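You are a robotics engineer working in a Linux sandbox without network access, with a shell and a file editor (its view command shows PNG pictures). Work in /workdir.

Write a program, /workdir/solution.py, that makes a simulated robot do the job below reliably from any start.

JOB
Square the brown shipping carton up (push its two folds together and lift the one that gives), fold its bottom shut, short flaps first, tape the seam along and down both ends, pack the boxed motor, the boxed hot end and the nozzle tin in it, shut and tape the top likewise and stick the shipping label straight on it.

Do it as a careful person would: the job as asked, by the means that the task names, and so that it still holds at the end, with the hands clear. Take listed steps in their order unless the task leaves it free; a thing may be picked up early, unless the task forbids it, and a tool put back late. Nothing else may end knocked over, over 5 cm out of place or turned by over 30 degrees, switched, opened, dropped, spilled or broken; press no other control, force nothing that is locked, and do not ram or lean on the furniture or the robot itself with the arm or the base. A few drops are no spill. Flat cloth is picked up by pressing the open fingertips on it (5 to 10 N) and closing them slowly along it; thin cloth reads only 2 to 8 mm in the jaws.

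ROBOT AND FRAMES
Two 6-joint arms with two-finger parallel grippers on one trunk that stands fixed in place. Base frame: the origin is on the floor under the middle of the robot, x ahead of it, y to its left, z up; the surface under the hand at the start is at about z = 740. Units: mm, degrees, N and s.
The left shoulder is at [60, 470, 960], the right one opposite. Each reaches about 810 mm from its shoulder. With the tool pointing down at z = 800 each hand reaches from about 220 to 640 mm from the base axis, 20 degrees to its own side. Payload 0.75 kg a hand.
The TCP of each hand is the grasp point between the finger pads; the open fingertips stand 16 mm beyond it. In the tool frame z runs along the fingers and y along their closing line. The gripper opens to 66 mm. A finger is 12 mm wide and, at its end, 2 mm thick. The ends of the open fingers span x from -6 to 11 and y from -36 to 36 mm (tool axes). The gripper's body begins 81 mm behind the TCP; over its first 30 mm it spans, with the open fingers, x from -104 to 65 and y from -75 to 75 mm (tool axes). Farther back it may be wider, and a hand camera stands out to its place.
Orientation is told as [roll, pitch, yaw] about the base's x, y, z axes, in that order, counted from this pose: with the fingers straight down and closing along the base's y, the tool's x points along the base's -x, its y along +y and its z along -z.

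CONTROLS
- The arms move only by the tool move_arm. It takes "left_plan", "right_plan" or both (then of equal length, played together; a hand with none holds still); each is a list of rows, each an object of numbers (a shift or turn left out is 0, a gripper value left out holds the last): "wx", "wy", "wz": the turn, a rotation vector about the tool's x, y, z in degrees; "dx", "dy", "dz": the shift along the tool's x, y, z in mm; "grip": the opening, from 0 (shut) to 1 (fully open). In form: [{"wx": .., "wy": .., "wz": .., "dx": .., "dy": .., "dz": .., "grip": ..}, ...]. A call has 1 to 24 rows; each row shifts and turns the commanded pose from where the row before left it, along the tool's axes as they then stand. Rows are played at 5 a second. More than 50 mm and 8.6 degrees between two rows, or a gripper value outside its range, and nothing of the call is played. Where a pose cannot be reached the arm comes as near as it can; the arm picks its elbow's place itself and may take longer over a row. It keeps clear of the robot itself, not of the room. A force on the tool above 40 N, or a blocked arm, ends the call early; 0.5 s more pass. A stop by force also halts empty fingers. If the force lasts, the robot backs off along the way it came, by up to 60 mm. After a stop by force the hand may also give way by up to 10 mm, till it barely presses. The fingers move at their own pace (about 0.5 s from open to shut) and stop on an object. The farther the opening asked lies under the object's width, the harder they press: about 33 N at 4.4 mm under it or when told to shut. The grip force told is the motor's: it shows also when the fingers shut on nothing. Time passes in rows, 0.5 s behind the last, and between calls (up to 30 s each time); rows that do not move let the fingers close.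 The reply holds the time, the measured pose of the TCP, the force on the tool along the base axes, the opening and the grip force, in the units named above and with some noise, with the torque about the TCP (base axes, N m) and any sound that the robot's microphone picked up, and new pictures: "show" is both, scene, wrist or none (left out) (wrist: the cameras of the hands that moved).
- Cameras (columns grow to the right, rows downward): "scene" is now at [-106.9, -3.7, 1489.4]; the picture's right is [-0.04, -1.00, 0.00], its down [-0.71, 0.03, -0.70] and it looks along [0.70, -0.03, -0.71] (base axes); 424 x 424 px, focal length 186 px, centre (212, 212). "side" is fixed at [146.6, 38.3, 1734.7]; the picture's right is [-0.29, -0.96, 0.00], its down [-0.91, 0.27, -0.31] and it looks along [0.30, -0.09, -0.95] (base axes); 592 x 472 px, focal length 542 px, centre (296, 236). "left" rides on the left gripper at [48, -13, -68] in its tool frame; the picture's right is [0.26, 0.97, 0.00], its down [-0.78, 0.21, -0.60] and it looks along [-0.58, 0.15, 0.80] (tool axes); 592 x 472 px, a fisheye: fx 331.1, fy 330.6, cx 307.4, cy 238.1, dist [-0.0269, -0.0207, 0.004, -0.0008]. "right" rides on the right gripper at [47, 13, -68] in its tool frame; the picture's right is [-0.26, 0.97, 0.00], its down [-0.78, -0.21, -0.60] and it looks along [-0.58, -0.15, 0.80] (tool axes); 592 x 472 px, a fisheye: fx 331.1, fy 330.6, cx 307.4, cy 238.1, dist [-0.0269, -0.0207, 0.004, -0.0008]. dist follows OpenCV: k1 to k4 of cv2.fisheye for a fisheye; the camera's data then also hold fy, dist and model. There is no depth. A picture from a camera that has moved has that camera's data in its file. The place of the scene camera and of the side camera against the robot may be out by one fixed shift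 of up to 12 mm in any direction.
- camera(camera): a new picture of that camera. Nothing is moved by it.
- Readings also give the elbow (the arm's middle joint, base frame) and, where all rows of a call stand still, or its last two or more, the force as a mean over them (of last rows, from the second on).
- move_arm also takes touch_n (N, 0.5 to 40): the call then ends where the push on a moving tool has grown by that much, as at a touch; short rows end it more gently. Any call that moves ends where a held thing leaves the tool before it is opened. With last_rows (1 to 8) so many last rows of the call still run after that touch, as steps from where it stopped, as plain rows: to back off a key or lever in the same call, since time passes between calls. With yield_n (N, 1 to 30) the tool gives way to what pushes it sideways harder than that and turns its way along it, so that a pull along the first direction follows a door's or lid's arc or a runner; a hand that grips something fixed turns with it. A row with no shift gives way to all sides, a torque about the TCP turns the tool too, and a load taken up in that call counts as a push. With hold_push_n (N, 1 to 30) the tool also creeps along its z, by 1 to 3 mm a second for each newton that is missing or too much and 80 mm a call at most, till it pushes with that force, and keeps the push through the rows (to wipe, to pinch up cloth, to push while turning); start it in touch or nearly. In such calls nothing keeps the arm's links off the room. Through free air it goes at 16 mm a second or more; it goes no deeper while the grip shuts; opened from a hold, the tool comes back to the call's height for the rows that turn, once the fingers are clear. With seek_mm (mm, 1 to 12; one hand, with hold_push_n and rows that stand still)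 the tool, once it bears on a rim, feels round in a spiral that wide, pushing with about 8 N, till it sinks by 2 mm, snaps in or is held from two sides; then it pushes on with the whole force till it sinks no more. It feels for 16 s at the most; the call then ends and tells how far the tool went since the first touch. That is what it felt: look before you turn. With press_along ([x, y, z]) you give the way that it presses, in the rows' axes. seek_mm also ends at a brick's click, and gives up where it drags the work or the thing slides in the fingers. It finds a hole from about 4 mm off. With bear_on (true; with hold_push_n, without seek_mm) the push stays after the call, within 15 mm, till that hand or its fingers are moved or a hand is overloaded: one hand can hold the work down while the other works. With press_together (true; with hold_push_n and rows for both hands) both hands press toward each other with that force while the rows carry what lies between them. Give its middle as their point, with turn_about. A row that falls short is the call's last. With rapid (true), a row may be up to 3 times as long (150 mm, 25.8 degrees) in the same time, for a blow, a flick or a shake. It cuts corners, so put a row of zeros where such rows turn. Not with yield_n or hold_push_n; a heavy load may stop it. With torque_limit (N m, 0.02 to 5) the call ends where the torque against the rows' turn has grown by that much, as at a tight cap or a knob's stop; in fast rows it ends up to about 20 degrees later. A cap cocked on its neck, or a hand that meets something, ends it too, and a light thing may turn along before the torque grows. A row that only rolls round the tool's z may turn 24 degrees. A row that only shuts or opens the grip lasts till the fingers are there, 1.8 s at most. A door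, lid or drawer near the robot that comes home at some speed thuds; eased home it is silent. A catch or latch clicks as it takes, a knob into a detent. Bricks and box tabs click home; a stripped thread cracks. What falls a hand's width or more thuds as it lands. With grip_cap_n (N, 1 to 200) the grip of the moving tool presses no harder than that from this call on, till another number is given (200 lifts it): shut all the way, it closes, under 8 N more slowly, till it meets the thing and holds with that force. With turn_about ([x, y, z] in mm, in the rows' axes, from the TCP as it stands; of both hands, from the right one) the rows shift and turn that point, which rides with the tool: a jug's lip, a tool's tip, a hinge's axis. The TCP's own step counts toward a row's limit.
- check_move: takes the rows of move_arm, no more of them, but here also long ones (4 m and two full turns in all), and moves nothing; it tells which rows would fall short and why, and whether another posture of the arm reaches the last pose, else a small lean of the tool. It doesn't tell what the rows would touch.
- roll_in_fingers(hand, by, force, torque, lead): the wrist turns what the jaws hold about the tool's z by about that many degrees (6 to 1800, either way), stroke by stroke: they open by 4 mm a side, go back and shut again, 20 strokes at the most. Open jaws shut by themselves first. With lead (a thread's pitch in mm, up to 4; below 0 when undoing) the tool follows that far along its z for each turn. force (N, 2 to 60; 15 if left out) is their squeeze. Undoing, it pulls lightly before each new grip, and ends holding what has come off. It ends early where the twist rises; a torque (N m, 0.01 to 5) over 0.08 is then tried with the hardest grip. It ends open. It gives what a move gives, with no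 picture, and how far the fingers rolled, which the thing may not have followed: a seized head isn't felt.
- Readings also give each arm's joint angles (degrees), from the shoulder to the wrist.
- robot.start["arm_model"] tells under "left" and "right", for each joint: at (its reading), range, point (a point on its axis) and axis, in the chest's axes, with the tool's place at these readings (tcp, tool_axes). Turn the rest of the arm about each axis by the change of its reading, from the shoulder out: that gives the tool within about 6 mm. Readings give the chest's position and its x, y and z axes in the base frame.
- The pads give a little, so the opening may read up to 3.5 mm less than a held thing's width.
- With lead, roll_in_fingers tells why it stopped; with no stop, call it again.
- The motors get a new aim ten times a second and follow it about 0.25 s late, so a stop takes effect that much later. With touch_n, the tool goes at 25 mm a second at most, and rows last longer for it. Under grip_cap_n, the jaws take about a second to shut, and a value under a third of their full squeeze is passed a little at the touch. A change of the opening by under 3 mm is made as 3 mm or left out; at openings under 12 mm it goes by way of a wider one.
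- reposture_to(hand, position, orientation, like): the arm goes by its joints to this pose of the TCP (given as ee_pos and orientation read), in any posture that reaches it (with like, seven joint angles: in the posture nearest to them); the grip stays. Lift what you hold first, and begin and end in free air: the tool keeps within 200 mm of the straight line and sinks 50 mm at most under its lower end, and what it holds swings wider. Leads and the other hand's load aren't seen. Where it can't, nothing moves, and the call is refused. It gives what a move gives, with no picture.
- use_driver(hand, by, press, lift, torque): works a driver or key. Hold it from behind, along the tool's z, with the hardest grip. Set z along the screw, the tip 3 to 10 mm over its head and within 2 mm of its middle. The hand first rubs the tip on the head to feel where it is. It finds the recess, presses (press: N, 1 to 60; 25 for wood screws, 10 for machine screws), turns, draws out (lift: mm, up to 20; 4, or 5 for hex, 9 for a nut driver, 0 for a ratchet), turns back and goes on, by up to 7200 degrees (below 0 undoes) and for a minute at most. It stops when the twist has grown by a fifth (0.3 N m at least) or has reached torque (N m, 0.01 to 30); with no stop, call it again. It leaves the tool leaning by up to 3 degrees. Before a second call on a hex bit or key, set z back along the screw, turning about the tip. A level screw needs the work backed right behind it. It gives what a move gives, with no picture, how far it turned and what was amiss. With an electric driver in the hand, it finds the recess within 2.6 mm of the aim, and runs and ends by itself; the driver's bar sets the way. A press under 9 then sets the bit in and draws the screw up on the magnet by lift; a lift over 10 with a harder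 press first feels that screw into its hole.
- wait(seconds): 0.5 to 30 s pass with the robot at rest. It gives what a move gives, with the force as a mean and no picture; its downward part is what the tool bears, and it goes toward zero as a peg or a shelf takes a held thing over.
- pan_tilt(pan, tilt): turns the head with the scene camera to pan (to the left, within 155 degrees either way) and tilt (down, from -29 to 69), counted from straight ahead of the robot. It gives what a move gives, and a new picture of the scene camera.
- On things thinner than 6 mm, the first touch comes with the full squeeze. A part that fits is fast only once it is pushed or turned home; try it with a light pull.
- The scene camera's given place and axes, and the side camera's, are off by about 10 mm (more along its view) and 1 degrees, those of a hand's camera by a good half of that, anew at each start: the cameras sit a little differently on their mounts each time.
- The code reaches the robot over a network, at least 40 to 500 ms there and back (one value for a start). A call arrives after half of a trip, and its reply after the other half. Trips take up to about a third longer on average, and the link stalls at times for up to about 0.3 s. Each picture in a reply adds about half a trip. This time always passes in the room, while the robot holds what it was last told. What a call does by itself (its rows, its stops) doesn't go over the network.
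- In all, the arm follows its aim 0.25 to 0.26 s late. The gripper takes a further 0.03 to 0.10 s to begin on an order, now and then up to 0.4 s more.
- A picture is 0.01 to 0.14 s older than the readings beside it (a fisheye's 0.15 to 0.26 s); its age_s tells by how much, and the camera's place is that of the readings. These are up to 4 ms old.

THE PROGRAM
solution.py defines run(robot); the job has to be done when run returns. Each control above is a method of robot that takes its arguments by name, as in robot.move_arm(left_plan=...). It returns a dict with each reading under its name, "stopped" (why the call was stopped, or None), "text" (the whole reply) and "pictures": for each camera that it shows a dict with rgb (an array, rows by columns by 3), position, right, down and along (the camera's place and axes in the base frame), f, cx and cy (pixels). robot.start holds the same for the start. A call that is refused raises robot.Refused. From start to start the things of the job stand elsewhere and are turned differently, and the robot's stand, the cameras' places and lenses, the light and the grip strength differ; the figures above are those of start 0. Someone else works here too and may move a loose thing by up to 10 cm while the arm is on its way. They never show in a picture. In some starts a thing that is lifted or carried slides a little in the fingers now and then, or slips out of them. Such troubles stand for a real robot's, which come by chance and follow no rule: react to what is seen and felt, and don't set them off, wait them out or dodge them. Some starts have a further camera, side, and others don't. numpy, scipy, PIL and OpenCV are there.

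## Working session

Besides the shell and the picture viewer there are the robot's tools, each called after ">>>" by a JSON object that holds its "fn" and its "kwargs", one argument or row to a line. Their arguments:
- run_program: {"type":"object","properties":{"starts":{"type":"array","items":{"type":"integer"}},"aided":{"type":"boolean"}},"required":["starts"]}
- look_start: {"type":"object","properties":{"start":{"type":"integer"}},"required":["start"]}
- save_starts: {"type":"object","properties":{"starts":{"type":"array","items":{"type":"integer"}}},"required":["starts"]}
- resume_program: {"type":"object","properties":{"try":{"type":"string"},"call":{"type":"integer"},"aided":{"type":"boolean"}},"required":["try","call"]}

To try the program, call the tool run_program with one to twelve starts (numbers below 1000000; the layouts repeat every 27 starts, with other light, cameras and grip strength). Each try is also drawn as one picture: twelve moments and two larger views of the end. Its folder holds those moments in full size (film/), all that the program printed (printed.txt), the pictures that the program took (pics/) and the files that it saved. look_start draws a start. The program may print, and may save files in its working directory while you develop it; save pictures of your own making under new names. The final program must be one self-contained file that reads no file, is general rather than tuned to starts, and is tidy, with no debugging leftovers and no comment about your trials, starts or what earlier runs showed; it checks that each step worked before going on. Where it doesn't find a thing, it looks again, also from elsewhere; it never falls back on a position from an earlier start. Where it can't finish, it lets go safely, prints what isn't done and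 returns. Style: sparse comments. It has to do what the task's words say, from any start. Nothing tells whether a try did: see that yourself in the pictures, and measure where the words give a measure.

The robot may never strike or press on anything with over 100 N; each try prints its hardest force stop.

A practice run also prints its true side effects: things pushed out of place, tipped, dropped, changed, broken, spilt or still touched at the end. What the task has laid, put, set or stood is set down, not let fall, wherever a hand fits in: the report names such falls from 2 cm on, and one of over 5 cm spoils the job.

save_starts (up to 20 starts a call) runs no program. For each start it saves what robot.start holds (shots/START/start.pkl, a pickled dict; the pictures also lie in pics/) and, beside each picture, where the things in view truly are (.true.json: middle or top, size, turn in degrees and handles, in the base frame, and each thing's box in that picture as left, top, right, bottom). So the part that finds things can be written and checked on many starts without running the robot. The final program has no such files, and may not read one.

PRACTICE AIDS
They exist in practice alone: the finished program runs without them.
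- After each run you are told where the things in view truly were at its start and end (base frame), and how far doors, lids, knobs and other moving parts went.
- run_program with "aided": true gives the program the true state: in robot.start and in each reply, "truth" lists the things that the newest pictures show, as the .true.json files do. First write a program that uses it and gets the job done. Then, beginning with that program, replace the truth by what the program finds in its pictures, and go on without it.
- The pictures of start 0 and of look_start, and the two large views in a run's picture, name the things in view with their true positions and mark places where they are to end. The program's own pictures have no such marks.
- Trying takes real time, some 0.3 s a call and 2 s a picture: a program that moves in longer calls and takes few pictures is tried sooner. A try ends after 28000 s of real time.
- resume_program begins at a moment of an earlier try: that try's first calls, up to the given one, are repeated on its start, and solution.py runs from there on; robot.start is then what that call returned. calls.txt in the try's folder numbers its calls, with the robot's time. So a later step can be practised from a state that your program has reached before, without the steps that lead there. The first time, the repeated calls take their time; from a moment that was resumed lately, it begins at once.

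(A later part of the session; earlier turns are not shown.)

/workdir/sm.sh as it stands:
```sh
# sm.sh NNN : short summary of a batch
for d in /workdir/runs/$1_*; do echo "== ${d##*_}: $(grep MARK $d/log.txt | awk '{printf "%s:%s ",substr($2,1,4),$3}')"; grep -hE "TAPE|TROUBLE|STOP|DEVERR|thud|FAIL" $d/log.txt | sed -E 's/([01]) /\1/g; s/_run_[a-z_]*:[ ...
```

>>> {"fn": "run_program", "kwargs": {
  "starts": [108,111,113,115,116,117,119,120,121,23],
  "aided": true
}}

```text
start 108: the program ran to its end; ended at 1425 s after 644 calls; force stops 0; side effects: none; picture: runs/109_start108/film.png
truly, at the start (base frame, mm): brown shipping carton middle [442.0, 99.0, 742.0], turned -83.0 degrees; boxed motor middle [524.0, 314.0, 775.0], turned -95.0 degrees; brown shipping carton inside top [398.0, 94.0, 818.0], turned -83.0 degrees; boxed hot end middle [433.0, 330.0, 769.0], turned -104.0 degrees; nozzle tin middle [344.0, 342.0, 766.0], turned -100.0 degrees; shipping label middle [396.0, -428.0, 829.0], turned -93.0 degrees; brown shipping carton back bottom flap middle [373.0, -61.0, 751.0], turned to 0.0 degrees (shut 90.0, open 0.0); brown shipping carton back wall middle [461.0, -50.0, 751.0], turned to 178.0 degrees (shut 90.0, open 0.0); brown shipping carton front bottom flap middle [354.0, 88.0, 742.0], turned to 0.0 degrees (shut 90.0, open 0.0); brown shipping carton left bottom flap middle [354.0, 123.0, 748.0], turned to 0.0 degrees (shut 90.0, open 0.0); brown shipping carton left wall middle [438.0, 134.0, 748.0], turned to 2.0 degrees (shut 90.0, open 0.0); brown shipping carton back top flap middle [550.0, -38.0, 751.0], turned to 0.0 degrees (shut 90.0, open 0.0); brown shipping carton front top flap middle [531.0, 110.0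, 742.0], turned to 0.0 degrees (shut 90.0, open 0.0); order board middle [435.0, 330.0, 747.0], turned -100.0 degrees; brown shipping carton left top flap middle [522.0, 145.0, 748.0], turned to 0.0 degrees (shut 90.0, open 0.0); red tape gun middle [466.0, -283.0, 783.0], turned -1.0 degrees
truly, at the end (base frame, mm): brown shipping carton middle [468.0, 15.0, 792.0], turned -91.0 degrees; boxed motor middle [351.0, 16.0, 766.0], turned -91.0 degrees; boxed hot end middle [430.0, 7.0, 762.0], turned -90.0 degrees; nozzle tin middle [395.0, 80.0, 759.0], turned -110.0 degrees; shipping label middle [390.0, -42.0, 845.0], turned -89.0 degrees; label feeder middle [422.0, -429.0, 791.0], turned -93.0 degrees; order board middle [435.0, 330.0, 747.0], turned -100.0 degrees; packing tool board middle [464.0, -364.0, 747.0], turned -93.0 degrees; red tape gun middle [464.0, -268.0, 783.0], turned -1.0 degrees; brown shipping carton left wall middle [393.0, 125.0, 792.0], turned to 87.5 degrees (shut 90.0, open 0.0); brown shipping carton left top flap middle [394.0, 87.0, 839.0], turned to 90.0 degrees (shut 90.0, open 0.0); grey work t-shirt middle [522.0, 633.0, 784.0], its own corners (two of the hem, then the upper outer ends) [[428.0, 625.0, 743.0], [532.0, 651.0, 742.0], [441.0, 504.0, 752.0], [453.0, 692.0, 741.0]], the middle of its top edge [632.0, 601.0, 745.0], 12% lying open; brown shipping carton right wall middle [389.0, -99.0, 792.0], turned to 87.5 degrees (shut 90.0, open 0.0); brown shipping carton right top flap middle [388.0, -60.0, 839.0], turned to 90.0 degrees (shut 90.0, open 0.0); brown shipping carton back top flap middle [352.0, 11.0, 843.0], turned to 90.2 degrees (shut 90.0, open 0.0); brown shipping carton left bottom flap middle [394.0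, 87.0, 745.0], turned to 89.7 degrees (shut 90.0, open 0.0)
truly, parts that move: brown shipping carton back bottom flap turns from 90 (shut) to 0 (open) degrees: 0 at the start, -24.7 to 90.3 on the way, 90 at the end; brown shipping carton back wall turns from 90 (shut) to 0 (open) degrees: 178 at the start, 45 to 178 on the way, 92.5 at the end; brown shipping carton front bottom flap turns from 90 (shut) to 0 (open) degrees: 0 at the start, -2.1 to 91.1 on the way, 90 at the end; brown shipping carton left bottom flap turns from 90 (shut) to 0 (open) degrees: 0 at the start, -0.1 to 156.4 on the way, 89.7 at the end; brown shipping carton left wall turns from 90 (shut) to 0 (open) degrees: 2 at the start, 2 to 135 on the way, 87.5 at the end; brown shipping carton back top flap turns from 90 (shut) to 0 (open) degrees: 0 at the start, -60.7 to 90.3 on the way, 90.2 at the end; brown shipping carton front top flap turns from 90 (shut) to 0 (open) degrees: 0 at the start, -62.9 to 90.4 on the way, 90.3 at the end; brown shipping carton left top flap turns from 90 (shut) to 0 (open) degrees: 0 at the start, -1.2 to 152.3 on the way, 90 at the end
The carton is packed, taped and labelled.
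cpu 235

start 111: the program ran to its end; ended at 1285 s after 620 calls; force stops 0; side effects: none; picture: runs/109_start111/film.png
truly, at the start (base frame, mm): brown shipping carton middle [444.0, 83.0, 742.0], turned -88.0 degrees; boxed motor middle [528.0, 338.0, 775.0], turned -73.0 degrees; brown shipping carton inside top [400.0, 82.0, 818.0], turned -88.0 degrees; boxed hot end middle [438.0, 318.0, 769.0], turned -82.0 degrees; nozzle tin middle [351.0, 295.0, 766.0], turned -78.0 degrees; shipping label middle [394.0, -401.0, 829.0], turned -104.0 degrees; order board middle [440.0, 319.0, 747.0], turned -78.0 degrees; brown shipping carton back bottom flap middle [362.0, -70.0, 751.0], turned to 0.0 degrees (shut 90.0, open 0.0); brown shipping carton front bottom flap middle [356.0, 80.0, 742.0], turned to 0.0 degrees (shut 90.0, open 0.0); brown shipping carton back wall middle [450.0, -66.0, 751.0], turned to 178.0 degrees (shut 90.0, open 0.0); brown shipping carton left bottom flap middle [358.0, 115.0, 748.0], turned to 0.0 degrees (shut 90.0, open 0.0); brown shipping carton left wall middle [443.0, 118.0, 748.0], turned to 2.0 degrees (shut 90.0, open 0.0); brown shipping carton left top flap middle [528.0, 122.0, 748.0], turned to 0.0 degrees (shut 90.0, open 0.0); brown shipping carton back top flap middle [539.0, -63.0, 751.0], turned to 0.0 degrees (shut 90.0, open 0.0); brown shipping carton front top flap middle [533.0, 87.0, 742.0], turned to 0.0 degrees (shut 90.0, open 0.0); grey work t-shirt middle [522.0, 632.0, 784.0], its own corners (two of the hem, then the upper outer ends) [[428.0, 624.0, 743.0], [532.0, 651.0, 742.0], [441.0, 504.0, 752.0], [453.0, 692.0, 741.0]], the middle of its top edge [632.0, 600.0,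 745.0], 12% lying open
truly, at the end (base frame, mm): brown shipping carton middle [469.0, 26.0, 792.0], turned -88.0 degrees; boxed motor middle [351.0, 21.0, 766.0], turned -91.0 degrees; brown shipping carton inside top [392.0, 24.0, 748.0], turned -88.0 degrees; boxed hot end middle [431.0, 16.0, 762.0], turned -88.0 degrees; nozzle tin middle [389.0, 87.0, 759.0], turned -86.0 degrees; shipping label middle [391.0, -40.0, 845.0], turned -90.0 degrees; label feeder middle [420.0, -408.0, 791.0], turned -104.0 degrees; order board middle [440.0, 319.0, 747.0], turned -78.0 degrees; packing tool board middle [474.0, -351.0, 747.0], turned -104.0 degrees; red tape gun middle [491.0, -255.0, 783.0], turned -11.0 degrees; brown shipping carton left wall middle [389.0, 132.0, 792.0], turned to 87.4 degrees (shut 90.0, open 0.0); brown shipping carton left top flap middle [392.0, 94.0, 839.0], turned to 90.0 degrees (shut 90.0, open 0.0); grey work t-shirt middle [522.0, 632.0, 784.0], its own corners (two of the hem, then the upper outer ends) [[428.0, 624.0, 743.0], [532.0, 651.0, 742.0], [441.0, 504.0, 752.0], [453.0, 692.0, 741.0]], the middle of its top edge [632.0, 600.0, 745.0], 12% lying open; brown shipping carton right wall middle [395.0, -92.0, 792.0], turned to 87.4 degrees (shut 90.0, open 0.0); brown shipping carton right top flap middle [393.0, -53.0, 839.0], turned to 90.0 degrees (shut 90.0, open 0.0); brown shipping carton back top flap middle [354.0, 16.0, 843.0], turned to 90.3 degrees (shut 90.0, open 0.0)
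truly, parts that move: brown shipping carton back bottom flap turns from 90 (shut) to 0 (open) degrees: 0 at the start, -22.9 to 90.4 on the way, 90 at the end; brown shipping carton front bottom flap turns from 90 (shut) to 0 (open) degrees: 0 at the start, -3.1 to 90.3 on the way, 90 at the end; brown shipping carton back wall turns from 90 (shut) to 0 (open) degrees: 178 at the start, 45 to 178 on the way, 92.6 at the end; brown shipping carton left bottom flap turns from 90 (shut) to 0 (open) degrees: 0 at the start, -0.7 to 155.9 on the way, 89.7 at the end; brown shipping carton left wall turns from 90 (shut) to 0 (open) degrees: 2 at the start, 2 to 135 on the way, 87.4 at the end; brown shipping carton left top flap turns from 90 (shut) to 0 (open) degrees: 0 at the start, -1 to 152.2 on the way, 90 at the end; brown shipping carton back top flap turns from 90 (shut) to 0 (open) degrees: 0 at the start, -60.2 to 90.4 on the way, 90.3 at the end; brown shipping carton front top flap turns from 90 (shut) to 0 (open) degrees: 0 at the start, -59.2 to 90.4 on the way, 90.3 at the end
The carton is packed, taped and labelled.
cpu 224

start 113: the program ran to its end; ended at 1518 s after 690 calls; force stops 1, the hardest at 40 N; side effects: none; picture: runs/109_start113/film.png
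truly, at the start (base frame, mm): boxed motor middle [531.0, 355.0, 775.0], turned -70.0 degrees; brown shipping carton inside top [424.0, 67.0, 818.0], turned -102.0 degrees; boxed hot end middle [442.0, 332.0, 769.0], turned -79.0 degrees; nozzle tin middle [356.0, 305.0, 766.0], turned -75.0 degrees; shipping label middle [424.0, -455.0, 829.0], turned -88.0 degrees; brown shipping carton back bottom flap middle [349.0, -71.0, 751.0], turned to 0.0 degrees (shut 90.0, open 0.0); brown shipping carton back wall middle [436.0, -89.0, 751.0], turned to 178.0 degrees (shut 90.0, open 0.0); brown shipping carton front bottom flap middle [380.0, 76.0, 742.0], turned to 0.0 degrees (shut 90.0, open 0.0); brown shipping carton back top flap middle [523.0, -107.0, 751.0], turned to 0.0 degrees (shut 90.0, open 0.0); brown shipping carton left bottom flap middle [391.0, 110.0, 748.0], turned to 0.0 degrees (shut 90.0, open 0.0); brown shipping carton left wall middle [474.0, 92.0, 748.0], turned to 2.0 degrees (shut 90.0, open 0.0); red tape gun middle [480.0, -303.0, 783.0], turned 4.0 degrees; brown shipping carton front top flap middle [554.0, 39.0, 742.0], turned to 0.0 degrees (shut 90.0, open 0.0); order board middle [444.0, 332.0, 747.0], turned -75.0 degrees; brown shipping carton left top flap middle [558.0, 74.0, 748.0], turned to 0.0 degrees (shut 90.0, open 0.0); packing tool board middle [486.0, -384.0, 747.0], turned -88.0 degrees
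truly, at the end (base frame, mm): brown shipping carton middle [476.0, 17.0, 792.0], turned -87.0 degrees; boxed motor middle [360.0, 7.0, 766.0], turned -86.0 degrees; boxed hot end middle [439.0, 4.0, 762.0], turned -87.0 degrees; nozzle tin middle [396.0, 73.0, 759.0], turned -82.0 degrees; shipping label middle [402.0, -66.0, 845.0], turned -66.0 degrees; label feeder middle [450.0, -454.0, 791.0], turned -88.0 degrees; order board middle [444.0, 332.0, 747.0], turned -75.0 degrees; packing tool board middle [486.0, -384.0, 747.0], turned -88.0 degrees; red tape gun middle [481.0, -289.0, 783.0], turned 4.0 degrees; brown shipping carton left wall middle [394.0, 122.0, 792.0], turned to 87.4 degrees (shut 90.0, open 0.0); brown shipping carton left top flap middle [398.0, 84.0, 839.0], turned to 90.0 degrees (shut 90.0, open 0.0); brown shipping carton right wall middle [405.0, -101.0, 792.0], turned to 87.4 degrees (shut 90.0, open 0.0); brown shipping carton right top flap middle [402.0, -63.0, 839.0], turned to 90.0 degrees (shut 90.0, open 0.0); grey work t-shirt middle [522.0, 632.0, 784.0], its own corners (two of the hem, then the upper outer ends) [[428.0, 624.0, 743.0], [532.0, 651.0, 742.0], [441.0, 504.0, 752.0], [453.0, 692.0, 741.0]], the middle of its top edge [632.0, 600.0, 745.0], 12% lying open
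truly, parts that move: brown shipping carton back bottom flap turns from 90 (shut) to 0 (open) degrees: 0 at the start, -22.5 to 90.3 on the way, 90 at the end; brown shipping carton back wall turns from 90 (shut) to 0 (open) degrees: 178 at the start, 45 to 178 on the way, 92.6 at the end; brown shipping carton front bottom flap turns from 90 (shut) to 0 (open) degrees: 0 at the start, -3.6 to 90.3 on the way, 90 at the end; brown shipping carton back top flap turns from 90 (shut) to 0 (open) degrees: 0 at the start, -60.5 to 90.4 on the way, 90.3 at the end; brown shipping carton left bottom flap turns from 90 (shut) to 0 (open) degrees: 0 at the start, -1.7 to 155.4 on the way, 89.7 at the end; brown shipping carton left wall turns from 90 (shut) to 0 (open) degrees: 2 at the start, 2 to 135 on the way, 87.4 at the end; brown shipping carton front top flap turns from 90 (shut) to 0 (open) degrees: 0 at the start, -61.4 to 90.4 on the way, 90.3 at the end; brown shipping carton left top flap turns from 90 (shut) to 0 (open) degrees: 0 at the start, -1.2 to 152.3 on the way, 90 at the end
Not done: stick the label on (the label is not straight).
cpu 246

start 115: the program ran to its end; ended at 1409 s after 631 calls; force stops 0; side effects: none; picture: runs/109_start115/film.png
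truly, at the start (base frame, mm): brown shipping carton middle [419.0, 55.0, 742.0], turned -91.0 degrees; boxed motor middle [517.0, 331.0, 775.0], turned -95.0 degrees; brown shipping carton inside top [374.0, 55.0, 818.0], turned -91.0 degrees; boxed hot end middle [427.0, 346.0, 769.0], turned -104.0 degrees; nozzle tin middle [337.0, 357.0, 766.0], turned -100.0 degrees; shipping label middle [443.0, -424.0, 829.0], turned -84.0 degrees; brown shipping carton back bottom flap middle [329.0, -94.0, 751.0], turned to 0.0 degrees (shut 90.0, open 0.0); brown shipping carton back wall middle [417.0, -95.0, 751.0], turned to 178.0 degrees (shut 90.0, open 0.0); brown shipping carton front bottom flap middle [330.0, 56.0, 742.0], turned to 0.0 degrees (shut 90.0, open 0.0); brown shipping carton back top flap middle [506.0, -96.0, 751.0], turned to 0.0 degrees (shut 90.0, open 0.0); brown shipping carton left bottom flap middle [334.0, 91.0, 748.0], turned to 0.0 degrees (shut 90.0, open 0.0); brown shipping carton left wall middle [419.0, 90.0, 748.0], turned to 2.0 degrees (shut 90.0, open 0.0); brown shipping carton front top flap middle [508.0, 54.0, 742.0], turned to 0.0 degrees (shut 90.0, open 0.0); red tape gun middle [490.0, -269.0, 783.0], turned 8.0 degrees; brown shipping carton left top flap middle [504.0, 89.0, 748.0], turned to 0.0 degrees (shut 90.0, open 0.0); order board middle [429.0, 346.0, 747.0], turned -100.0 degrees
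truly, at the end (base frame, mm): brown shipping carton middle [478.0, 21.0, 792.0], turned -87.0 degrees; boxed motor middle [359.0, 12.0, 766.0], turned -89.0 degrees; brown shipping carton inside top [401.0, 18.0, 748.0], turned -87.0 degrees; nozzle tin middle [397.0, 81.0, 759.0], turned -107.0 degrees; shipping label middle [403.0, -48.0, 845.0], turned -90.0 degrees; label feeder middle [469.0, -421.0, 791.0], turned -84.0 degrees; order board middle [429.0, 346.0, 747.0], turned -100.0 degrees; packing tool board middle [501.0, -350.0, 747.0], turned -84.0 degrees; red tape gun middle [497.0, -258.0, 783.0], turned 5.0 degrees; brown shipping carton left wall middle [396.0, 126.0, 792.0], turned to 87.4 degrees (shut 90.0, open 0.0); brown shipping carton left top flap middle [400.0, 88.0, 839.0], turned to 90.0 degrees (shut 90.0, open 0.0); grey work t-shirt middle [522.0, 633.0, 784.0], its own corners (two of the hem, then the upper outer ends) [[428.0, 625.0, 743.0], [532.0, 651.0, 742.0], [441.0, 504.0, 752.0], [453.0, 692.0, 741.0]], the middle of its top edge [632.0, 601.0, 745.0], 12% lying open; brown shipping carton right wall middle [406.0, -97.0, 792.0], turned to 87.4 degrees (shut 90.0, open 0.0); brown shipping carton right top flap middle [403.0, -59.0, 839.0], turned to 90.0 degrees (shut 90.0, open 0.0)
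truly, parts that move: brown shipping carton back bottom flap turns from 90 (shut) to 0 (open) degrees: 0 at the start, -23.5 to 90.3 on the way, 90 at the end; brown shipping carton back wall turns from 90 (shut) to 0 (open) degrees: 178 at the start, 45 to 178 on the way, 92.6 at the end; brown shipping carton front bottom flap turns from 90 (shut) to 0 (open) degrees: 0 at the start, -3.4 to 90.3 on the way, 90 at the end; brown shipping carton back top flap turns from 90 (shut) to 0 (open) degrees: 0 at the start, -55.1 to 90.3 on the way, 90.3 at the end; brown shipping carton left bottom flap turns from 90 (shut) to 0 (open) degrees: 0 at the start, -0.9 to 156 on the way, 89.7 at the end; brown shipping carton left wall turns from 90 (shut) to 0 (open) degrees: 2 at the start, 2 to 135 on the way, 87.4 at the end; brown shipping carton front top flap turns from 90 (shut) to 0 (open) degrees: 0 at the start, -52.6 to 90.4 on the way, 90.3 at the end; brown shipping carton left top flap turns from 90 (shut) to 0 (open) degrees: 0 at the start, -0.9 to 152 on the way, 90 at the end
The carton is packed, taped and labelled.
cpu 242

start 116: the program ran to its end; ended at 1349 s after 634 calls; force stops 0; side effects: none; picture: runs/109_start116/film.png
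truly, at the start (base frame, mm): brown shipping carton middle [424.0, 63.0, 742.0], turned -89.0 degrees; boxed motor middle [571.0, 329.0, 775.0], turned -93.0 degrees; brown shipping carton inside top [379.0, 62.0, 818.0], turned -89.0 degrees; boxed hot end middle [480.0, 343.0, 769.0], turned -102.0 degrees; nozzle tin middle [390.0, 352.0, 766.0], turned -98.0 degrees; shipping label middle [432.0, -454.0, 829.0], turned -81.0 degrees; brown shipping carton back bottom flap middle [337.0, -88.0, 751.0], turned to 0.0 degrees (shut 90.0, open 0.0); brown shipping carton back wall middle [426.0, -87.0, 751.0], turned to 178.0 degrees (shut 90.0, open 0.0); brown shipping carton front bottom flap middle [335.0, 61.0, 742.0], turned to 0.0 degrees (shut 90.0, open 0.0); brown shipping carton back top flap middle [515.0, -86.0, 751.0], turned to 0.0 degrees (shut 90.0, open 0.0); brown shipping carton left bottom flap middle [338.0, 97.0, 748.0], turned to 0.0 degrees (shut 90.0, open 0.0); brown shipping carton left wall middle [423.0, 98.0, 748.0], turned to 2.0 degrees (shut 90.0, open 0.0); red tape gun middle [471.0, -297.0, 783.0], turned 11.0 degrees; brown shipping carton front top flap middle [513.0, 64.0, 742.0], turned to 0.0 degrees (shut 90.0, open 0.0); order board middle [482.0, 342.0, 747.0], turned -98.0 degrees; brown shipping carton left top flap middle [508.0, 99.0, 748.0], turned to 0.0 degrees (shut 90.0, open 0.0)
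truly, at the end (base frame, mm): brown shipping carton middle [471.0, 16.0, 792.0], turned -89.0 degrees; boxed motor middle [349.0, 7.0, 766.0], turned -83.0 degrees; brown shipping carton inside top [394.0, 14.0, 748.0], turned -89.0 degrees; boxed hot end middle [433.0, 3.0, 762.0], turned -89.0 degrees; nozzle tin middle [386.0, 68.0, 759.0], turned -92.0 degrees; shipping label middle [390.0, -45.0, 845.0], turned -84.0 degrees; label feeder middle [445.0, -454.0, 791.0], turned -85.0 degrees; red tape gun middle [474.0, -281.0, 783.0], turned 11.0 degrees; packing tool board middle [486.0, -376.0, 747.0], turned -81.0 degrees; order board middle [482.0, 342.0, 747.0], turned -98.0 degrees; brown shipping carton left wall middle [391.0, 122.0, 792.0], turned to 87.4 degrees (shut 90.0, open 0.0); brown shipping carton left top flap middle [394.0, 84.0, 839.0], turned to 90.0 degrees (shut 90.0, open 0.0); brown shipping carton right wall middle [397.0, -102.0, 792.0], turned to 87.4 degrees (shut 90.0, open 0.0); brown shipping carton right top flap middle [395.0, -63.0, 839.0], turned to 90.0 degrees (shut 90.0, open 0.0); grey work t-shirt middle [522.0, 633.0, 784.0], its own corners (two of the hem, then the upper outer ends) [[428.0, 625.0, 743.0], [532.0, 651.0, 742.0], [441.0, 504.0, 752.0], [453.0, 692.0, 741.0]], the middle of its top edge [632.0, 601.0, 745.0], 12% lying open
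truly, parts that move: brown shipping carton back bottom flap turns from 90 (shut) to 0 (open) degrees: 0 at the start, -23.2 to 90.4 on the way, 90 at the end; brown shipping carton back wall turns from 90 (shut) to 0 (open) degrees: 178 at the start, 45 to 178 on the way, 92.6 at the end; brown shipping carton front bottom flap turns from 90 (shut) to 0 (open) degrees: 0 at the start, -2.5 to 90.3 on the way, 90 at the end; brown shipping carton back top flap turns from 90 (shut) to 0 (open) degrees: 0 at the start, -57.8 to 90.3 on the way, 90.3 at the end; brown shipping carton left bottom flap turns from 90 (shut) to 0 (open) degrees: 0 at the start, -0.5 to 155.6 on the way, 89.7 at the end; brown shipping carton left wall turns from 90 (shut) to 0 (open) degrees: 2 at the start, 2 to 135 on the way, 87.4 at the end; brown shipping carton front top flap turns from 90 (shut) to 0 (open) degrees: 0 at the start, -59.1 to 90.4 on the way, 90.3 at the end; brown shipping carton left top flap turns from 90 (shut) to 0 (open) degrees: 0 at the start, -1.3 to 152.1 on the way, 90 at the end
The carton is packed, taped and labelled.
cpu 249

start 117: the program ran to its end; ended at 1516 s after 724 calls; force stops 0; side effects: none; picture: runs/109_start117/film.png
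truly, at the start (base frame, mm): brown shipping carton middle [428.0, 58.0, 742.0], turned -85.0 degrees; boxed motor middle [547.0, 326.0, 775.0], turned -80.0 degrees; brown shipping carton inside top [384.0, 54.0, 818.0], turned -85.0 degrees; boxed hot end middle [456.0, 318.0, 769.0], turned -89.0 degrees; nozzle tin middle [367.0, 306.0, 766.0], turned -85.0 degrees; shipping label middle [407.0, -448.0, 829.0], turned -92.0 degrees; brown shipping carton back bottom flap middle [354.0, -99.0, 751.0], turned to 0.0 degrees (shut 90.0, open 0.0); brown shipping carton front bottom flap middle [340.0, 50.0, 742.0], turned to 0.0 degrees (shut 90.0, open 0.0); brown shipping carton left bottom flap middle [341.0, 86.0, 748.0], turned to 0.0 degrees (shut 90.0, open 0.0); order board middle [458.0, 318.0, 747.0], turned -85.0 degrees; brown shipping carton left wall middle [425.0, 93.0, 748.0], turned to 2.0 degrees (shut 90.0, open 0.0); brown shipping carton back wall middle [442.0, -91.0, 751.0], turned to 178.0 degrees (shut 90.0, open 0.0); brown shipping carton left top flap middle [510.0, 101.0, 748.0], turned to 0.0 degrees (shut 90.0, open 0.0); brown shipping carton front top flap middle [517.0, 67.0, 742.0], turned to 0.0 degrees (shut 90.0, open 0.0); brown shipping carton back top flap middle [531.0, -83.0, 751.0], turned to 0.0 degrees (shut 90.0, open 0.0); red tape gun middle [473.0, -300.0, 783.0], turned 0.0 degrees
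truly, at the end (base frame, mm): brown shipping carton middle [467.0, 21.0, 792.0], turned -90.0 degrees; boxed motor middle [346.0, 16.0, 766.0], turned -88.0 degrees; brown shipping carton inside top [390.0, 20.0, 748.0], turned -90.0 degrees; boxed hot end middle [430.0, 9.0, 762.0], turned -89.0 degrees; nozzle tin middle [390.0, 81.0, 759.0], turned -93.0 degrees; shipping label middle [392.0, -40.0, 845.0], turned -85.0 degrees; label feeder middle [433.0, -448.0, 791.0], turned -92.0 degrees; packing tool board middle [474.0, -381.0, 747.0], turned -92.0 degrees; order board middle [458.0, 318.0, 747.0], turned -85.0 degrees; red tape gun middle [477.0, -284.0, 783.0], turned 0.0 degrees; brown shipping carton left top flap middle [391.0, 91.0, 839.0], turned to 90.0 degrees (shut 90.0, open 0.0); brown shipping carton left wall middle [389.0, 129.0, 792.0], turned to 87.5 degrees (shut 90.0, open 0.0); brown shipping carton right wall middle [391.0, -95.0, 792.0], turned to 87.5 degrees (shut 90.0, open 0.0); brown shipping carton right top flap middle [389.0, -57.0, 839.0], turned to 90.0 degrees (shut 90.0, open 0.0); grey work t-shirt middle [522.0, 632.0, 784.0], its own corners (two of the hem, then the upper outer ends) [[428.0, 624.0, 743.0], [532.0, 651.0, 742.0], [441.0, 504.0, 752.0], [453.0, 692.0, 741.0]], the middle of its top edge [632.0, 600.0, 745.0], 12% lying open; brown shipping carton back top flap middle [352.0, 13.0, 843.0], turned to 90.3 degrees (shut 90.0, open 0.0)
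truly, parts that move: brown shipping carton back bottom flap turns from 90 (shut) to 0 (open) degrees: 0 at the start, -24.6 to 90.3 on the way, 90 at the end; brown shipping carton front bottom flap turns from 90 (shut) to 0 (open) degrees: 0 at the start, -3.4 to 90.3 on the way, 90 at the end; brown shipping carton left bottom flap turns from 90 (shut) to 0 (open) degrees: 0 at the start, -1.6 to 154.5 on the way, 89.7 at the end; brown shipping carton left wall turns from 90 (shut) to 0 (open) degrees: 2 at the start, 2 to 135 on the way, 87.5 at the end; brown shipping carton back wall turns from 90 (shut) to 0 (open) degrees: 178 at the start, 45 to 178 on the way, 92.5 at the end; brown shipping carton left top flap turns from 90 (shut) to 0 (open) degrees: 0 at the start, -0.9 to 152.2 on the way, 90 at the end; brown shipping carton front top flap turns from 90 (shut) to 0 (open) degrees: 0 at the start, -61 to 90.4 on the way, 90.3 at the end; brown shipping carton back top flap turns from 90 (shut) to 0 (open) degrees: 0 at the start, -59.2 to 90.4 on the way, 90.3 at the end
The carton is packed, taped and labelled.
cpu 263

start 119: the program ran to its end; ended at 1384 s after 589 calls; force stops 0; side effects: none; picture: runs/109_start119/film.png
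truly, at the start (base frame, mm): brown shipping carton middle [473.0, 74.0, 742.0], turned -93.0 degrees; boxed motor middle [554.0, 344.0, 775.0], turned -72.0 degrees; brown shipping carton inside top [429.0, 77.0, 818.0], turned -93.0 degrees; boxed hot end middle [464.0, 323.0, 769.0], turned -81.0 degrees; nozzle tin middle [377.0, 299.0, 766.0], turned -77.0 degrees; shipping label middle [433.0, -433.0, 829.0], turned -95.0 degrees; brown shipping carton back bottom flap middle [377.0, -71.0, 751.0], turned to 0.0 degrees (shut 90.0, open 0.0); brown shipping carton back wall middle [466.0, -75.0, 751.0], turned to 178.0 degrees (shut 90.0, open 0.0); brown shipping carton front bottom flap middle [385.0, 79.0, 742.0], turned to 0.0 degrees (shut 90.0, open 0.0); brown shipping carton left bottom flap middle [390.0, 114.0, 748.0], turned to 0.0 degrees (shut 90.0, open 0.0); brown shipping carton back top flap middle [555.0, -80.0, 751.0], turned to 0.0 degrees (shut 90.0, open 0.0); brown shipping carton left wall middle [475.0, 109.0, 748.0], turned to 2.0 degrees (shut 90.0, open 0.0); brown shipping carton front top flap middle [562.0, 70.0, 742.0], turned to 0.0 degrees (shut 90.0, open 0.0); red tape gun middle [509.0, -290.0, 783.0], turned -3.0 degrees; brown shipping carton left top flap middle [560.0, 105.0, 748.0], turned to 0.0 degrees (shut 90.0, open 0.0); order board middle [466.0, 323.0, 747.0], turned -77.0 degrees
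truly, at the end (base frame, mm): brown shipping carton middle [462.0, 20.0, 792.0], turned -90.0 degrees; boxed motor middle [341.0, 15.0, 766.0], turned -87.0 degrees; boxed hot end middle [425.0, 11.0, 762.0], turned -91.0 degrees; nozzle tin middle [385.0, 80.0, 759.0], turned -89.0 degrees; shipping label middle [384.0, -40.0, 845.0], turned -85.0 degrees; label feeder middle [459.0, -435.0, 791.0], turned -95.0 degrees; order board middle [466.0, 323.0, 747.0], turned -77.0 degrees; packing tool board middle [504.0, -371.0, 747.0], turned -95.0 degrees; red tape gun middle [509.0, -274.0, 783.0], turned -3.0 degrees; brown shipping carton left top flap middle [387.0, 91.0, 839.0], turned to 90.0 degrees (shut 90.0, open 0.0); brown shipping carton left wall middle [385.0, 129.0, 792.0], turned to 87.5 degrees (shut 90.0, open 0.0); brown shipping carton right wall middle [386.0, -95.0, 792.0], turned to 87.5 degrees (shut 90.0, open 0.0); brown shipping carton right top flap middle [384.0, -57.0, 839.0], turned to 90.0 degrees (shut 90.0, open 0.0); grey work t-shirt middle [522.0, 633.0, 784.0], its own corners (two of the hem, then the upper outer ends) [[428.0, 625.0, 743.0], [532.0, 651.0, 742.0], [441.0, 504.0, 752.0], [453.0, 692.0, 741.0]], the middle of its top edge [632.0, 601.0, 745.0], 12% lying open; brown shipping carton back top flap middle [347.0, 14.0, 843.0], turned to 90.2 degrees (shut 90.0, open 0.0); brown shipping carton left bottom flap middle [387.0, 91.0, 745.0], turned to 89.7 degrees (shut 90.0, open 0.0)
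truly, parts that move: brown shipping carton back bottom flap turns from 90 (shut) to 0 (open) degrees: 0 at the start, -24.9 to 90.4 on the way, 90 at the end; brown shipping carton back wall turns from 90 (shut) to 0 (open) degrees: 178 at the start, 45 to 178 on the way, 92.5 at the end; brown shipping carton front bottom flap turns from 90 (shut) to 0 (open) degrees: 0 at the start, -2.2 to 90.4 on the way, 90 at the end; brown shipping carton left bottom flap turns from 90 (shut) to 0 (open) degrees: 0 at the start, -3.6 to 155.5 on the way, 89.7 at the end; brown shipping carton back top flap turns from 90 (shut) to 0 (open) degrees: 0 at the start, -60.7 to 90.4 on the way, 90.2 at the end; brown shipping carton left wall turns from 90 (shut) to 0 (open) degrees: 2 at the start, 2 to 135 on the way, 87.5 at the end; brown shipping carton front top flap turns from 90 (shut) to 0 (open) degrees: 0 at the start, -62.6 to 90.4 on the way, 90.3 at the end; brown shipping carton left top flap turns from 90 (shut) to 0 (open) degrees: 0 at the start, -1.3 to 152.2 on the way, 90 at the end
The carton is packed, taped and labelled.
cpu 228

start 120: the program ran to its end; ended at 1303 s after 610 calls; force stops 0; side effects: none; picture: runs/109_start120/film.png
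truly, at the start (base frame, mm): boxed motor middle [516.0, 330.0, 775.0], turned -91.0 degrees; brown shipping carton inside top [407.0, 121.0, 818.0], turned -94.0 degrees; boxed hot end middle [425.0, 339.0, 769.0], turned -100.0 degrees; nozzle tin middle [335.0, 344.0, 766.0], turned -96.0 degrees; shipping label middle [393.0, -427.0, 829.0], turned -96.0 degrees; brown shipping carton back bottom flap middle [352.0, -25.0, 751.0], turned to 0.0 degrees (shut 90.0, open 0.0); brown shipping carton back wall middle [440.0, -31.0, 751.0], turned to 178.0 degrees (shut 90.0, open 0.0); brown shipping carton front bottom flap middle [363.0, 125.0, 742.0], turned to 0.0 degrees (shut 90.0, open 0.0); brown shipping carton left bottom flap middle [370.0, 160.0, 748.0], turned to 0.0 degrees (shut 90.0, open 0.0); brown shipping carton back top flap middle [529.0, -38.0, 751.0], turned to 0.0 degrees (shut 90.0, open 0.0); brown shipping carton left wall middle [455.0, 153.0, 748.0], turned to 2.0 degrees (shut 90.0, open 0.0); brown shipping carton front top flap middle [540.0, 111.0, 742.0], turned to 0.0 degrees (shut 90.0, open 0.0); order board middle [427.0, 339.0, 747.0], turned -96.0 degrees; brown shipping carton left top flap middle [539.0, 147.0, 748.0], turned to 0.0 degrees (shut 90.0, open 0.0); red tape gun middle [470.0, -284.0, 783.0], turned -4.0 degrees; packing tool board middle [465.0, -365.0, 747.0], turned -96.0 degrees
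truly, at the end (base frame, mm): brown shipping carton middle [467.0, 14.0, 792.0], turned -90.0 degrees; boxed motor middle [345.0, 9.0, 766.0], turned -88.0 degrees; boxed hot end middle [431.0, 5.0, 762.0], turned -89.0 degrees; nozzle tin middle [390.0, 77.0, 759.0], turned -105.0 degrees; shipping label middle [386.0, -45.0, 845.0], turned -89.0 degrees; label feeder middle [419.0, -429.0, 791.0], turned -96.0 degrees; order board middle [427.0, 339.0, 747.0], turned -96.0 degrees; packing tool board middle [465.0, -365.0, 747.0], turned -96.0 degrees; red tape gun middle [470.0, -267.0, 783.0], turned -4.0 degrees; brown shipping carton left wall middle [390.0, 122.0, 792.0], turned to 87.4 degrees (shut 90.0, open 0.0); brown shipping carton left top flap middle [392.0, 84.0, 839.0], turned to 90.0 degrees (shut 90.0, open 0.0); brown shipping carton right wall middle [391.0, -101.0, 792.0], turned to 87.4 degrees (shut 90.0, open 0.0); brown shipping carton right top flap middle [389.0, -63.0, 839.0], turned to 90.0 degrees (shut 90.0, open 0.0); grey work t-shirt middle [522.0, 632.0, 784.0], its own corners (two of the hem, then the upper outer ends) [[428.0, 624.0, 743.0], [532.0, 651.0, 742.0], [441.0, 504.0, 752.0], [453.0, 692.0, 741.0]], the middle of its top edge [632.0, 600.0, 745.0], 12% lying open; brown shipping carton back top flap middle [352.0, 7.0, 843.0], turned to 90.2 degrees (shut 90.0, open 0.0)
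truly, parts that move: brown shipping carton back bottom flap turns from 90 (shut) to 0 (open) degrees: 0 at the start, -22.9 to 90.3 on the way, 90 at the end; brown shipping carton back wall turns from 90 (shut) to 0 (open) degrees: 178 at the start, 45 to 178 on the way, 92.6 at the end; brown shipping carton front bottom flap turns from 90 (shut) to 0 (open) degrees: 0 at the start, -2.7 to 90.3 on the way, 90 at the end; brown shipping carton left bottom flap turns from 90 (shut) to 0 (open) degrees: 0 at the start, -0.3 to 155.6 on the way, 89.7 at the end; brown shipping carton back top flap turns from 90 (shut) to 0 (open) degrees: 0 at the start, -59.7 to 90.4 on the way, 90.2 at the end; brown shipping carton left wall turns from 90 (shut) to 0 (open) degrees: 2 at the start, 2 to 135 on the way, 87.4 at the end; brown shipping carton front top flap turns from 90 (shut) to 0 (open) degrees: 0 at the start, -62.3 to 90.4 on the way, 90.3 at the end; brown shipping carton left top flap turns from 90 (shut) to 0 (open) degrees: 0 at the start, -1.3 to 151.9 on the way, 90 at the end
The carton is packed, taped and labelled.
cpu 227

start 121: the program ran to its end; ended at 1271 s after 584 calls; force stops 0; side effects: none; picture: runs/109_start121/film.png
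truly, at the start (base frame, mm): brown shipping carton middle [395.0, 65.0, 742.0], turned -101.0 degrees; boxed motor middle [492.0, 293.0, 775.0], turned -93.0 degrees; brown shipping carton inside top [351.0, 74.0, 818.0], turned -101.0 degrees; boxed hot end middle [401.0, 306.0, 769.0], turned -102.0 degrees; nozzle tin middle [311.0, 315.0, 766.0], turned -98.0 degrees; shipping label middle [373.0, -438.0, 829.0], turned -96.0 degrees; order board middle [403.0, 306.0, 747.0], turned -98.0 degrees; brown shipping carton back wall middle [365.0, -81.0, 751.0], turned to 178.0 degrees (shut 90.0, open 0.0); brown shipping carton back bottom flap middle [278.0, -64.0, 751.0], turned to 0.0 degrees (shut 90.0, open 0.0); grey work t-shirt middle [472.0, 582.0, 784.0], its own corners (two of the hem, then the upper outer ends) [[378.0, 574.0, 743.0], [482.0, 601.0, 742.0], [391.0, 454.0, 752.0], [403.0, 642.0, 741.0]], the middle of its top edge [582.0, 550.0, 745.0], 12% lying open; brown shipping carton back top flap middle [452.0, -99.0, 751.0], turned to 0.0 degrees (shut 90.0, open 0.0); brown shipping carton front bottom flap middle [308.0, 83.0, 742.0], turned to 0.0 degrees (shut 90.0, open 0.0); brown shipping carton left wall middle [402.0, 100.0, 748.0], turned to 2.0 degrees (shut 90.0, open 0.0); brown shipping carton front top flap middle [482.0, 48.0, 742.0], turned to 0.0 degrees (shut 90.0, open 0.0); brown shipping carton left bottom flap middle [319.0, 117.0, 748.0], turned to 0.0 degrees (shut 90.0, open 0.0); red tape gun middle [452.0, -296.0, 783.0], turned -4.0 degrees
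truly, at the end (base frame, mm): brown shipping carton middle [468.0, 21.0, 792.0], turned -91.0 degrees; boxed motor middle [347.0, 18.0, 766.0], turned -90.0 degrees; brown shipping carton inside top [391.0, 22.0, 748.0], turned -91.0 degrees; boxed hot end middle [429.0, 7.0, 762.0], turned -91.0 degrees; nozzle tin middle [392.0, 79.0, 759.0], turned -102.0 degrees; shipping label middle [390.0, -37.0, 845.0], turned -89.0 degrees; label feeder middle [399.0, -440.0, 791.0], turned -96.0 degrees; order board middle [403.0, 306.0, 747.0], turned -98.0 degrees; packing tool board middle [445.0, -377.0, 747.0], turned -96.0 degrees; red tape gun middle [449.0, -280.0, 783.0], turned -5.0 degrees; grey work t-shirt middle [472.0, 582.0, 784.0], its own corners (two of the hem, then the upper outer ends) [[378.0, 574.0, 743.0], [482.0, 601.0, 742.0], [391.0, 454.0, 752.0], [403.0, 642.0, 741.0]], the middle of its top edge [582.0, 550.0, 745.0], 12% lying open; brown shipping carton left top flap middle [394.0, 92.0, 839.0], turned to 90.0 degrees (shut 90.0, open 0.0); brown shipping carton left wall middle [393.0, 131.0, 792.0], turned to 87.5 degrees (shut 90.0, open 0.0); brown shipping carton right wall middle [389.0, -93.0, 792.0], turned to 87.5 degrees (shut 90.0, open 0.0); brown shipping carton right top flap middle [388.0, -55.0, 839.0], turned to 90.1 degrees (shut 90.0, open 0.0); brown shipping carton back top flap middle [352.0, 16.0, 843.0], turned to 90.2 degrees (shut 90.0, open 0.0)
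truly, parts that move: brown shipping carton back wall turns from 90 (shut) to 0 (open) degrees: 178 at the start, 45 to 178 on the way, 92.5 at the end; brown shipping carton back bottom flap turns from 90 (shut) to 0 (open) degrees: 0 at the start, -27.4 to 90.3 on the way, 90 at the end; brown shipping carton back top flap turns from 90 (shut) to 0 (open) degrees: 0 at the start, -58.3 to 90.4 on the way, 90.2 at the end; brown shipping carton front bottom flap turns from 90 (shut) to 0 (open) degrees: 0 at the start, -3.3 to 90.3 on the way, 90 at the end; brown shipping carton left wall turns from 90 (shut) to 0 (open) degrees: 2 at the start, 2 to 135 on the way, 87.5 at the end; brown shipping carton front top flap turns from 90 (shut) to 0 (open) degrees: 0 at the start, -62.7 to 90.4 on the way, 90.3 at the end; brown shipping carton left bottom flap turns from 90 (shut) to 0 (open) degrees: 0 at the start, -1.8 to 155.4 on the way, 89.7 at the end; brown shipping carton right wall turns from 90 (shut) to 0 (open) degrees: 2 at the start, 2 to 135 on the way, 87.5 at the end
The carton is packed, taped and labelled.
cpu 225

start 23: the program ran to its end; ended at 1365 s after 595 calls; force stops 0; side effects: none; picture: runs/109_start23/film.png
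truly, at the start (base frame, mm): brown shipping carton middle [472.0, 110.0, 742.0], turned -86.0 degrees; boxed motor middle [530.0, 338.0, 775.0], turned -94.0 degrees; brown shipping carton inside top [428.0, 107.0, 818.0], turned -86.0 degrees; boxed hot end middle [439.0, 353.0, 769.0], turned -103.0 degrees; nozzle tin middle [349.0, 364.0, 766.0], turned -99.0 degrees; shipping label middle [381.0, -416.0, 829.0], turned -94.0 degrees; brown shipping carton back bottom flap middle [394.0, -45.0, 751.0], turned to 0.0 degrees (shut 90.0, open 0.0); brown shipping carton back wall middle [482.0, -39.0, 751.0], turned to 178.0 degrees (shut 90.0, open 0.0); brown shipping carton front bottom flap middle [384.0, 104.0, 742.0], turned to 0.0 degrees (shut 90.0, open 0.0); brown shipping carton left bottom flap middle [385.0, 139.0, 748.0], turned to 0.0 degrees (shut 90.0, open 0.0); brown shipping carton left wall middle [470.0, 145.0, 748.0], turned to 2.0 degrees (shut 90.0, open 0.0); order board middle [441.0, 353.0, 747.0], turned -99.0 degrees; brown shipping carton back top flap middle [571.0, -33.0, 751.0], turned to 0.0 degrees (shut 90.0, open 0.0); brown shipping carton front top flap middle [561.0, 116.0, 742.0], turned to 0.0 degrees (shut 90.0, open 0.0); brown shipping carton left top flap middle [555.0, 151.0, 748.0], turned to 0.0 degrees (shut 90.0, open 0.0); red tape gun middle [455.0, -272.0, 783.0], turned -2.0 degrees
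truly, at the end (base frame, mm): brown shipping carton middle [461.0, 25.0, 792.0], turned -87.0 degrees; boxed motor middle [339.0, 16.0, 766.0], turned -84.0 degrees; brown shipping carton inside top [384.0, 22.0, 748.0], turned -87.0 degrees; boxed hot end middle [424.0, 15.0, 762.0], turned -87.0 degrees; nozzle tin middle [382.0, 87.0, 759.0], turned -107.0 degrees; shipping label middle [387.0, -38.0, 845.0], turned -81.0 degrees; label feeder middle [407.0, -418.0, 791.0], turned -94.0 degrees; packing tool board middle [451.0, -353.0, 747.0], turned -94.0 degrees; order board middle [441.0, 353.0, 747.0], turned -99.0 degrees; red tape gun middle [456.0, -257.0, 783.0], turned -3.0 degrees; brown shipping carton left top flap middle [383.0, 92.0, 839.0], turned to 90.0 degrees (shut 90.0, open 0.0); brown shipping carton left wall middle [379.0, 130.0, 792.0], turned to 87.5 degrees (shut 90.0, open 0.0); brown shipping carton right wall middle [390.0, -93.0, 792.0], turned to 87.5 degrees (shut 90.0, open 0.0); brown shipping carton right top flap middle [386.0, -55.0, 839.0], turned to 90.0 degrees (shut 90.0, open 0.0); grey work t-shirt middle [522.0, 632.0, 784.0], its own corners (two of the hem, then the upper outer ends) [[428.0, 624.0, 743.0], [532.0, 651.0, 742.0], [441.0, 504.0, 752.0], [453.0, 692.0, 741.0]], the middle of its top edge [632.0, 600.0, 745.0], 12% lying open; brown shipping carton back top flap middle [346.0, 14.0, 843.0], turned to 90.2 degrees (shut 90.0, open 0.0)
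truly, parts that move: brown shipping carton back bottom flap turns from 90 (shut) to 0 (open) degrees: 0 at the start, -22.6 to 90.3 on the way, 90 at the end; brown shipping carton back wall turns from 90 (shut) to 0 (open) degrees: 178 at the start, 45 to 178 on the way, 92.5 at the end; brown shipping carton front bottom flap turns from 90 (shut) to 0 (open) degrees: 0 at the start, -2.4 to 90.4 on the way, 90 at the end; brown shipping carton left bottom flap turns from 90 (shut) to 0 (open) degrees: 0 at the start, -1.5 to 156 on the way, 89.7 at the end; brown shipping carton left wall turns from 90 (shut) to 0 (open) degrees: 2 at the start, 2 to 135 on the way, 87.5 at the end; brown shipping carton back top flap turns from 90 (shut) to 0 (open) degrees: 0 at the start, -59.7 to 90.4 on the way, 90.2 at the end; brown shipping carton front top flap turns from 90 (shut) to 0 (open) degrees: 0 at the start, -60.6 to 90.4 on the way, 90.3 at the end; brown shipping carton left top flap turns from 90 (shut) to 0 (open) degrees: 0 at the start, -1.2 to 152.2 on the way, 90 at the end
Not done: stick the label on (the label is not straight).
cpu 227
```

```bash
cd /workdir
sh sm.sh 109 6 | cut -c1-140; for s in 113 23 116 117 119 115 108; do echo == $s; awk '/MARK tape_seam/{n++} n==2' runs/109_start$s/log.txt | grep -E "SEE label|TEXT|STOP" | sed -E 's/ T .*c\[/ c[/; s/hz1.00//' | cut -c1-130 | tail -n +2; done
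```

```text
== start108: surv:15 slid:37 open:74 squa:86 fold:181 tape:272 lay_:304 turn:322 pack:422 fold:486 tape:575 end:644 
TAPE True
TAPE True
== start111: surv:15 slid:38 open:78 squa:90 fold:158 tape:249 lay_:281 turn:297 pack:391 fold:459 tape:547 end:620 
TAPE True
TAPE True
== start113: surv:15 slid:36 open:73 squa:86 fold:153 tape:239 lay_:269 turn:285 pack:383 fold:447 tape:609 end:690 
TAPE True
TAPE False
TAPE True
STOP 647 stopped in row 2 (left hand): the force on the tool passed its limit at 40N (the readings are 
TROUBLE 647 an arm was stopped in row 2 (left hand): the force on the tool passed its limit at 40N (t ['', 'label_carton:1359', 'stick_label
TROUBLE 681the label is not straight ['', '', 'label_carton:1364']
== start115: surv:15 slid:35 open:74 squa:85 fold:152 tape:267 lay_:298 turn:312 pack:404 fold:472 tape:565 end:631 
STOP 174 stopped in row 6 (right hand): the held thing left the tool; the commanded pose is now the meas
TROUBLE 174 an arm was stopped in row 6 (right hand): the held thing left the tool ['tape_seam:1211', 'tape_once:1194', 'take_gun:1111']
TAPE True
TAPE True
== start116: surv:15 slid:37 open:77 squa:89 fold:159 tape:250 lay_:281 turn:299 pack:395 fold:479 tape:562 end:634 
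TAPE True
TAPE True
== start117: surv:15 slid:36 slid:75 slid:116 open:155 squa:166 fold:227 tape:315 lay_:345 turn:361 pack:517 fold:578 tape:660 end:724 
TROUBLE 50the flap was not caught ['square_up:990', 'open_tube:936', 'take_back_flap:922']
TROUBLE 89 the flap was not caught ['square_up:990', 'open_tube:936', 'take_back_flap:922']
TAPE True
STOP 383 stopped in row 4 (left hand): the held thing left the tool; the commanded pose is now the measu
TROUBLE 383 an arm was stopped in row 4 (left hand): the held thing left the tool ['pack_goods:1304', '<lambda>:1304', 'pack:1289']
STOP 412 stopped in row 4 (left hand): the held thing left the tool; the commanded pose is now the measu
== start119: surv:15 slid:37 open:73 squa:86 fold:154 tape:244 lay_:275 turn:289 pack:383 fold:447 tape:527 end:589 
TAPE True
TAPE True
== start120: surv:15 slid:37 open:75 squa:90 fold:155 tape:246 lay_:276 turn:290 pack:388 fold:453 tape:541 end:610 
TAPE True
TAPE True
== start121: surv:15 slid:37 open:74 squa:85 fold:145 tape:235 lay_:266 turn:281 pack:372 fold:434 tape:519 end:584 
TAPE True
TAPE True
== start23: surv:15 slid:35 open:70 squa:81 fold:141 tape:230 lay_:261 turn:276 pack:372 fold:440 tape:518 end:595 
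TAPE True
TAPE True
TROUBLE 586 the label is not straight ['', '', 'label_carton:1364']
== 113
#643 SEE label [402 -46 845] 3 m0.71 c[401 14 792] l-88/0  |  label [405 -43 856] y-87.0 t12
STOP 647 stopped in row 2 (left hand): the force on the tool passed its limit at 40 N (the readings are 
#663 SEE label [397 -64 845] 22 m0.89 c[401 13 792] l-88/-0  |  label [402 -63 845] y-67.0 t0
#681 SEE label [398 -67 845] 24 m0.89 c[399 10 792] l-87/-0  |  label [402 -66 845] y-66.0 t0
== 23
#555 SEE label [402 -43 845] 2 m0.74 c[396 16 792] l-88/-0  |  label [399 -36 856] y-88.0 t13
#567 SEE label [388 -44 845] 8 m0.93 c[385 18 792] l-88/-0  |  label [387 -38 845] y-81.0 t0
#586 SEE label [388 -44 845] 9 m0.93 c[384 19 792] l-87/-0  |  label [387 -38 845] y-81.0 t0
== 116
#597 SEE label [401 -44 845] -1 m0.72 c[400 10 792] l-88/-0  |  label [403 -44 856] y-90.0 t12
#601 SEE label [396 -44 845] 4 m0.72 c[400 10 792] l-88/-0  |  label [399 -45 855] y-86.0 t12
#613 SEE label [386 -41 845] 6 m0.97 c[394 11 792] l-88/-0  |  label [390 -44 845] y-84.0 t0
#633 SEE label [386 -44 845] 5 m0.97 c[394 10 792] l-88/-0  |  label [390 -45 845] y-84.0 t0
== 117
#693 SEE label [402 -44 845] 2 m0.71 c[397 15 792] l-88/-0  |  label [401 -40 856] y-88.0 t12
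#705 SEE label [390 -41 845] 5 m0.97 c[390 18 792] l-90/-0  |  label [392 -39 845] y-85.0 t0
#723 SEE label [391 -43 845] 5 m0.97 c[390 17 792] l-90/-0  |  label [392 -40 845] y-85.0 t0
== 119
#560 SEE label [400 -43 845] 2 m0.73 c[393 12 792] l-88/0  |  label [395 -42 856] y-89.0 t13
#571 SEE label [390 -40 845] 6 m0.97 c[386 16 792] l-90/0  |  label [385 -41 845] y-85.0 t0
#588 SEE label [389 -39 845] 5 m0.97 c[385 17 792] l-90/-0  |  label [384 -40 845] y-85.0 t0
== 115
#596 SEE label [399 -50 845] 6 m0.74 c[401 10 792] l-87/0  |  label [404 -49 856] y-87.0 t12
#600 SEE label [403 -49 845] 2 m0.75 c[402 14 792] l-87/0  |  label [409 -49 856] y-91.0 t12
#612 SEE label [396 -43 845] -0 m0.96 c[402 15 792] l-87/-0  |  label [403 -49 845] y-90.0 t1
#630 SEE label [395 -43 845] -0 m0.96 c[401 14 792] l-88/-0  |  label [403 -48 845] y-90.0 t0
== 108
#613 SEE label [401 -40 845] 1 m0.72 c[397 10 792] l-90/-0  |  label [399 -43 856] y-89.0 t12
#625 SEE label [392 -38 845] 2 m0.95 c[391 12 792] l-91/-0  |  label [391 -43 846] y-89.0 t3
#643 SEE label [391 -37 845] 1 m0.96 c[391 13 792] l-91/-0  |  label [390 -42 845] y-89.0 t0
```

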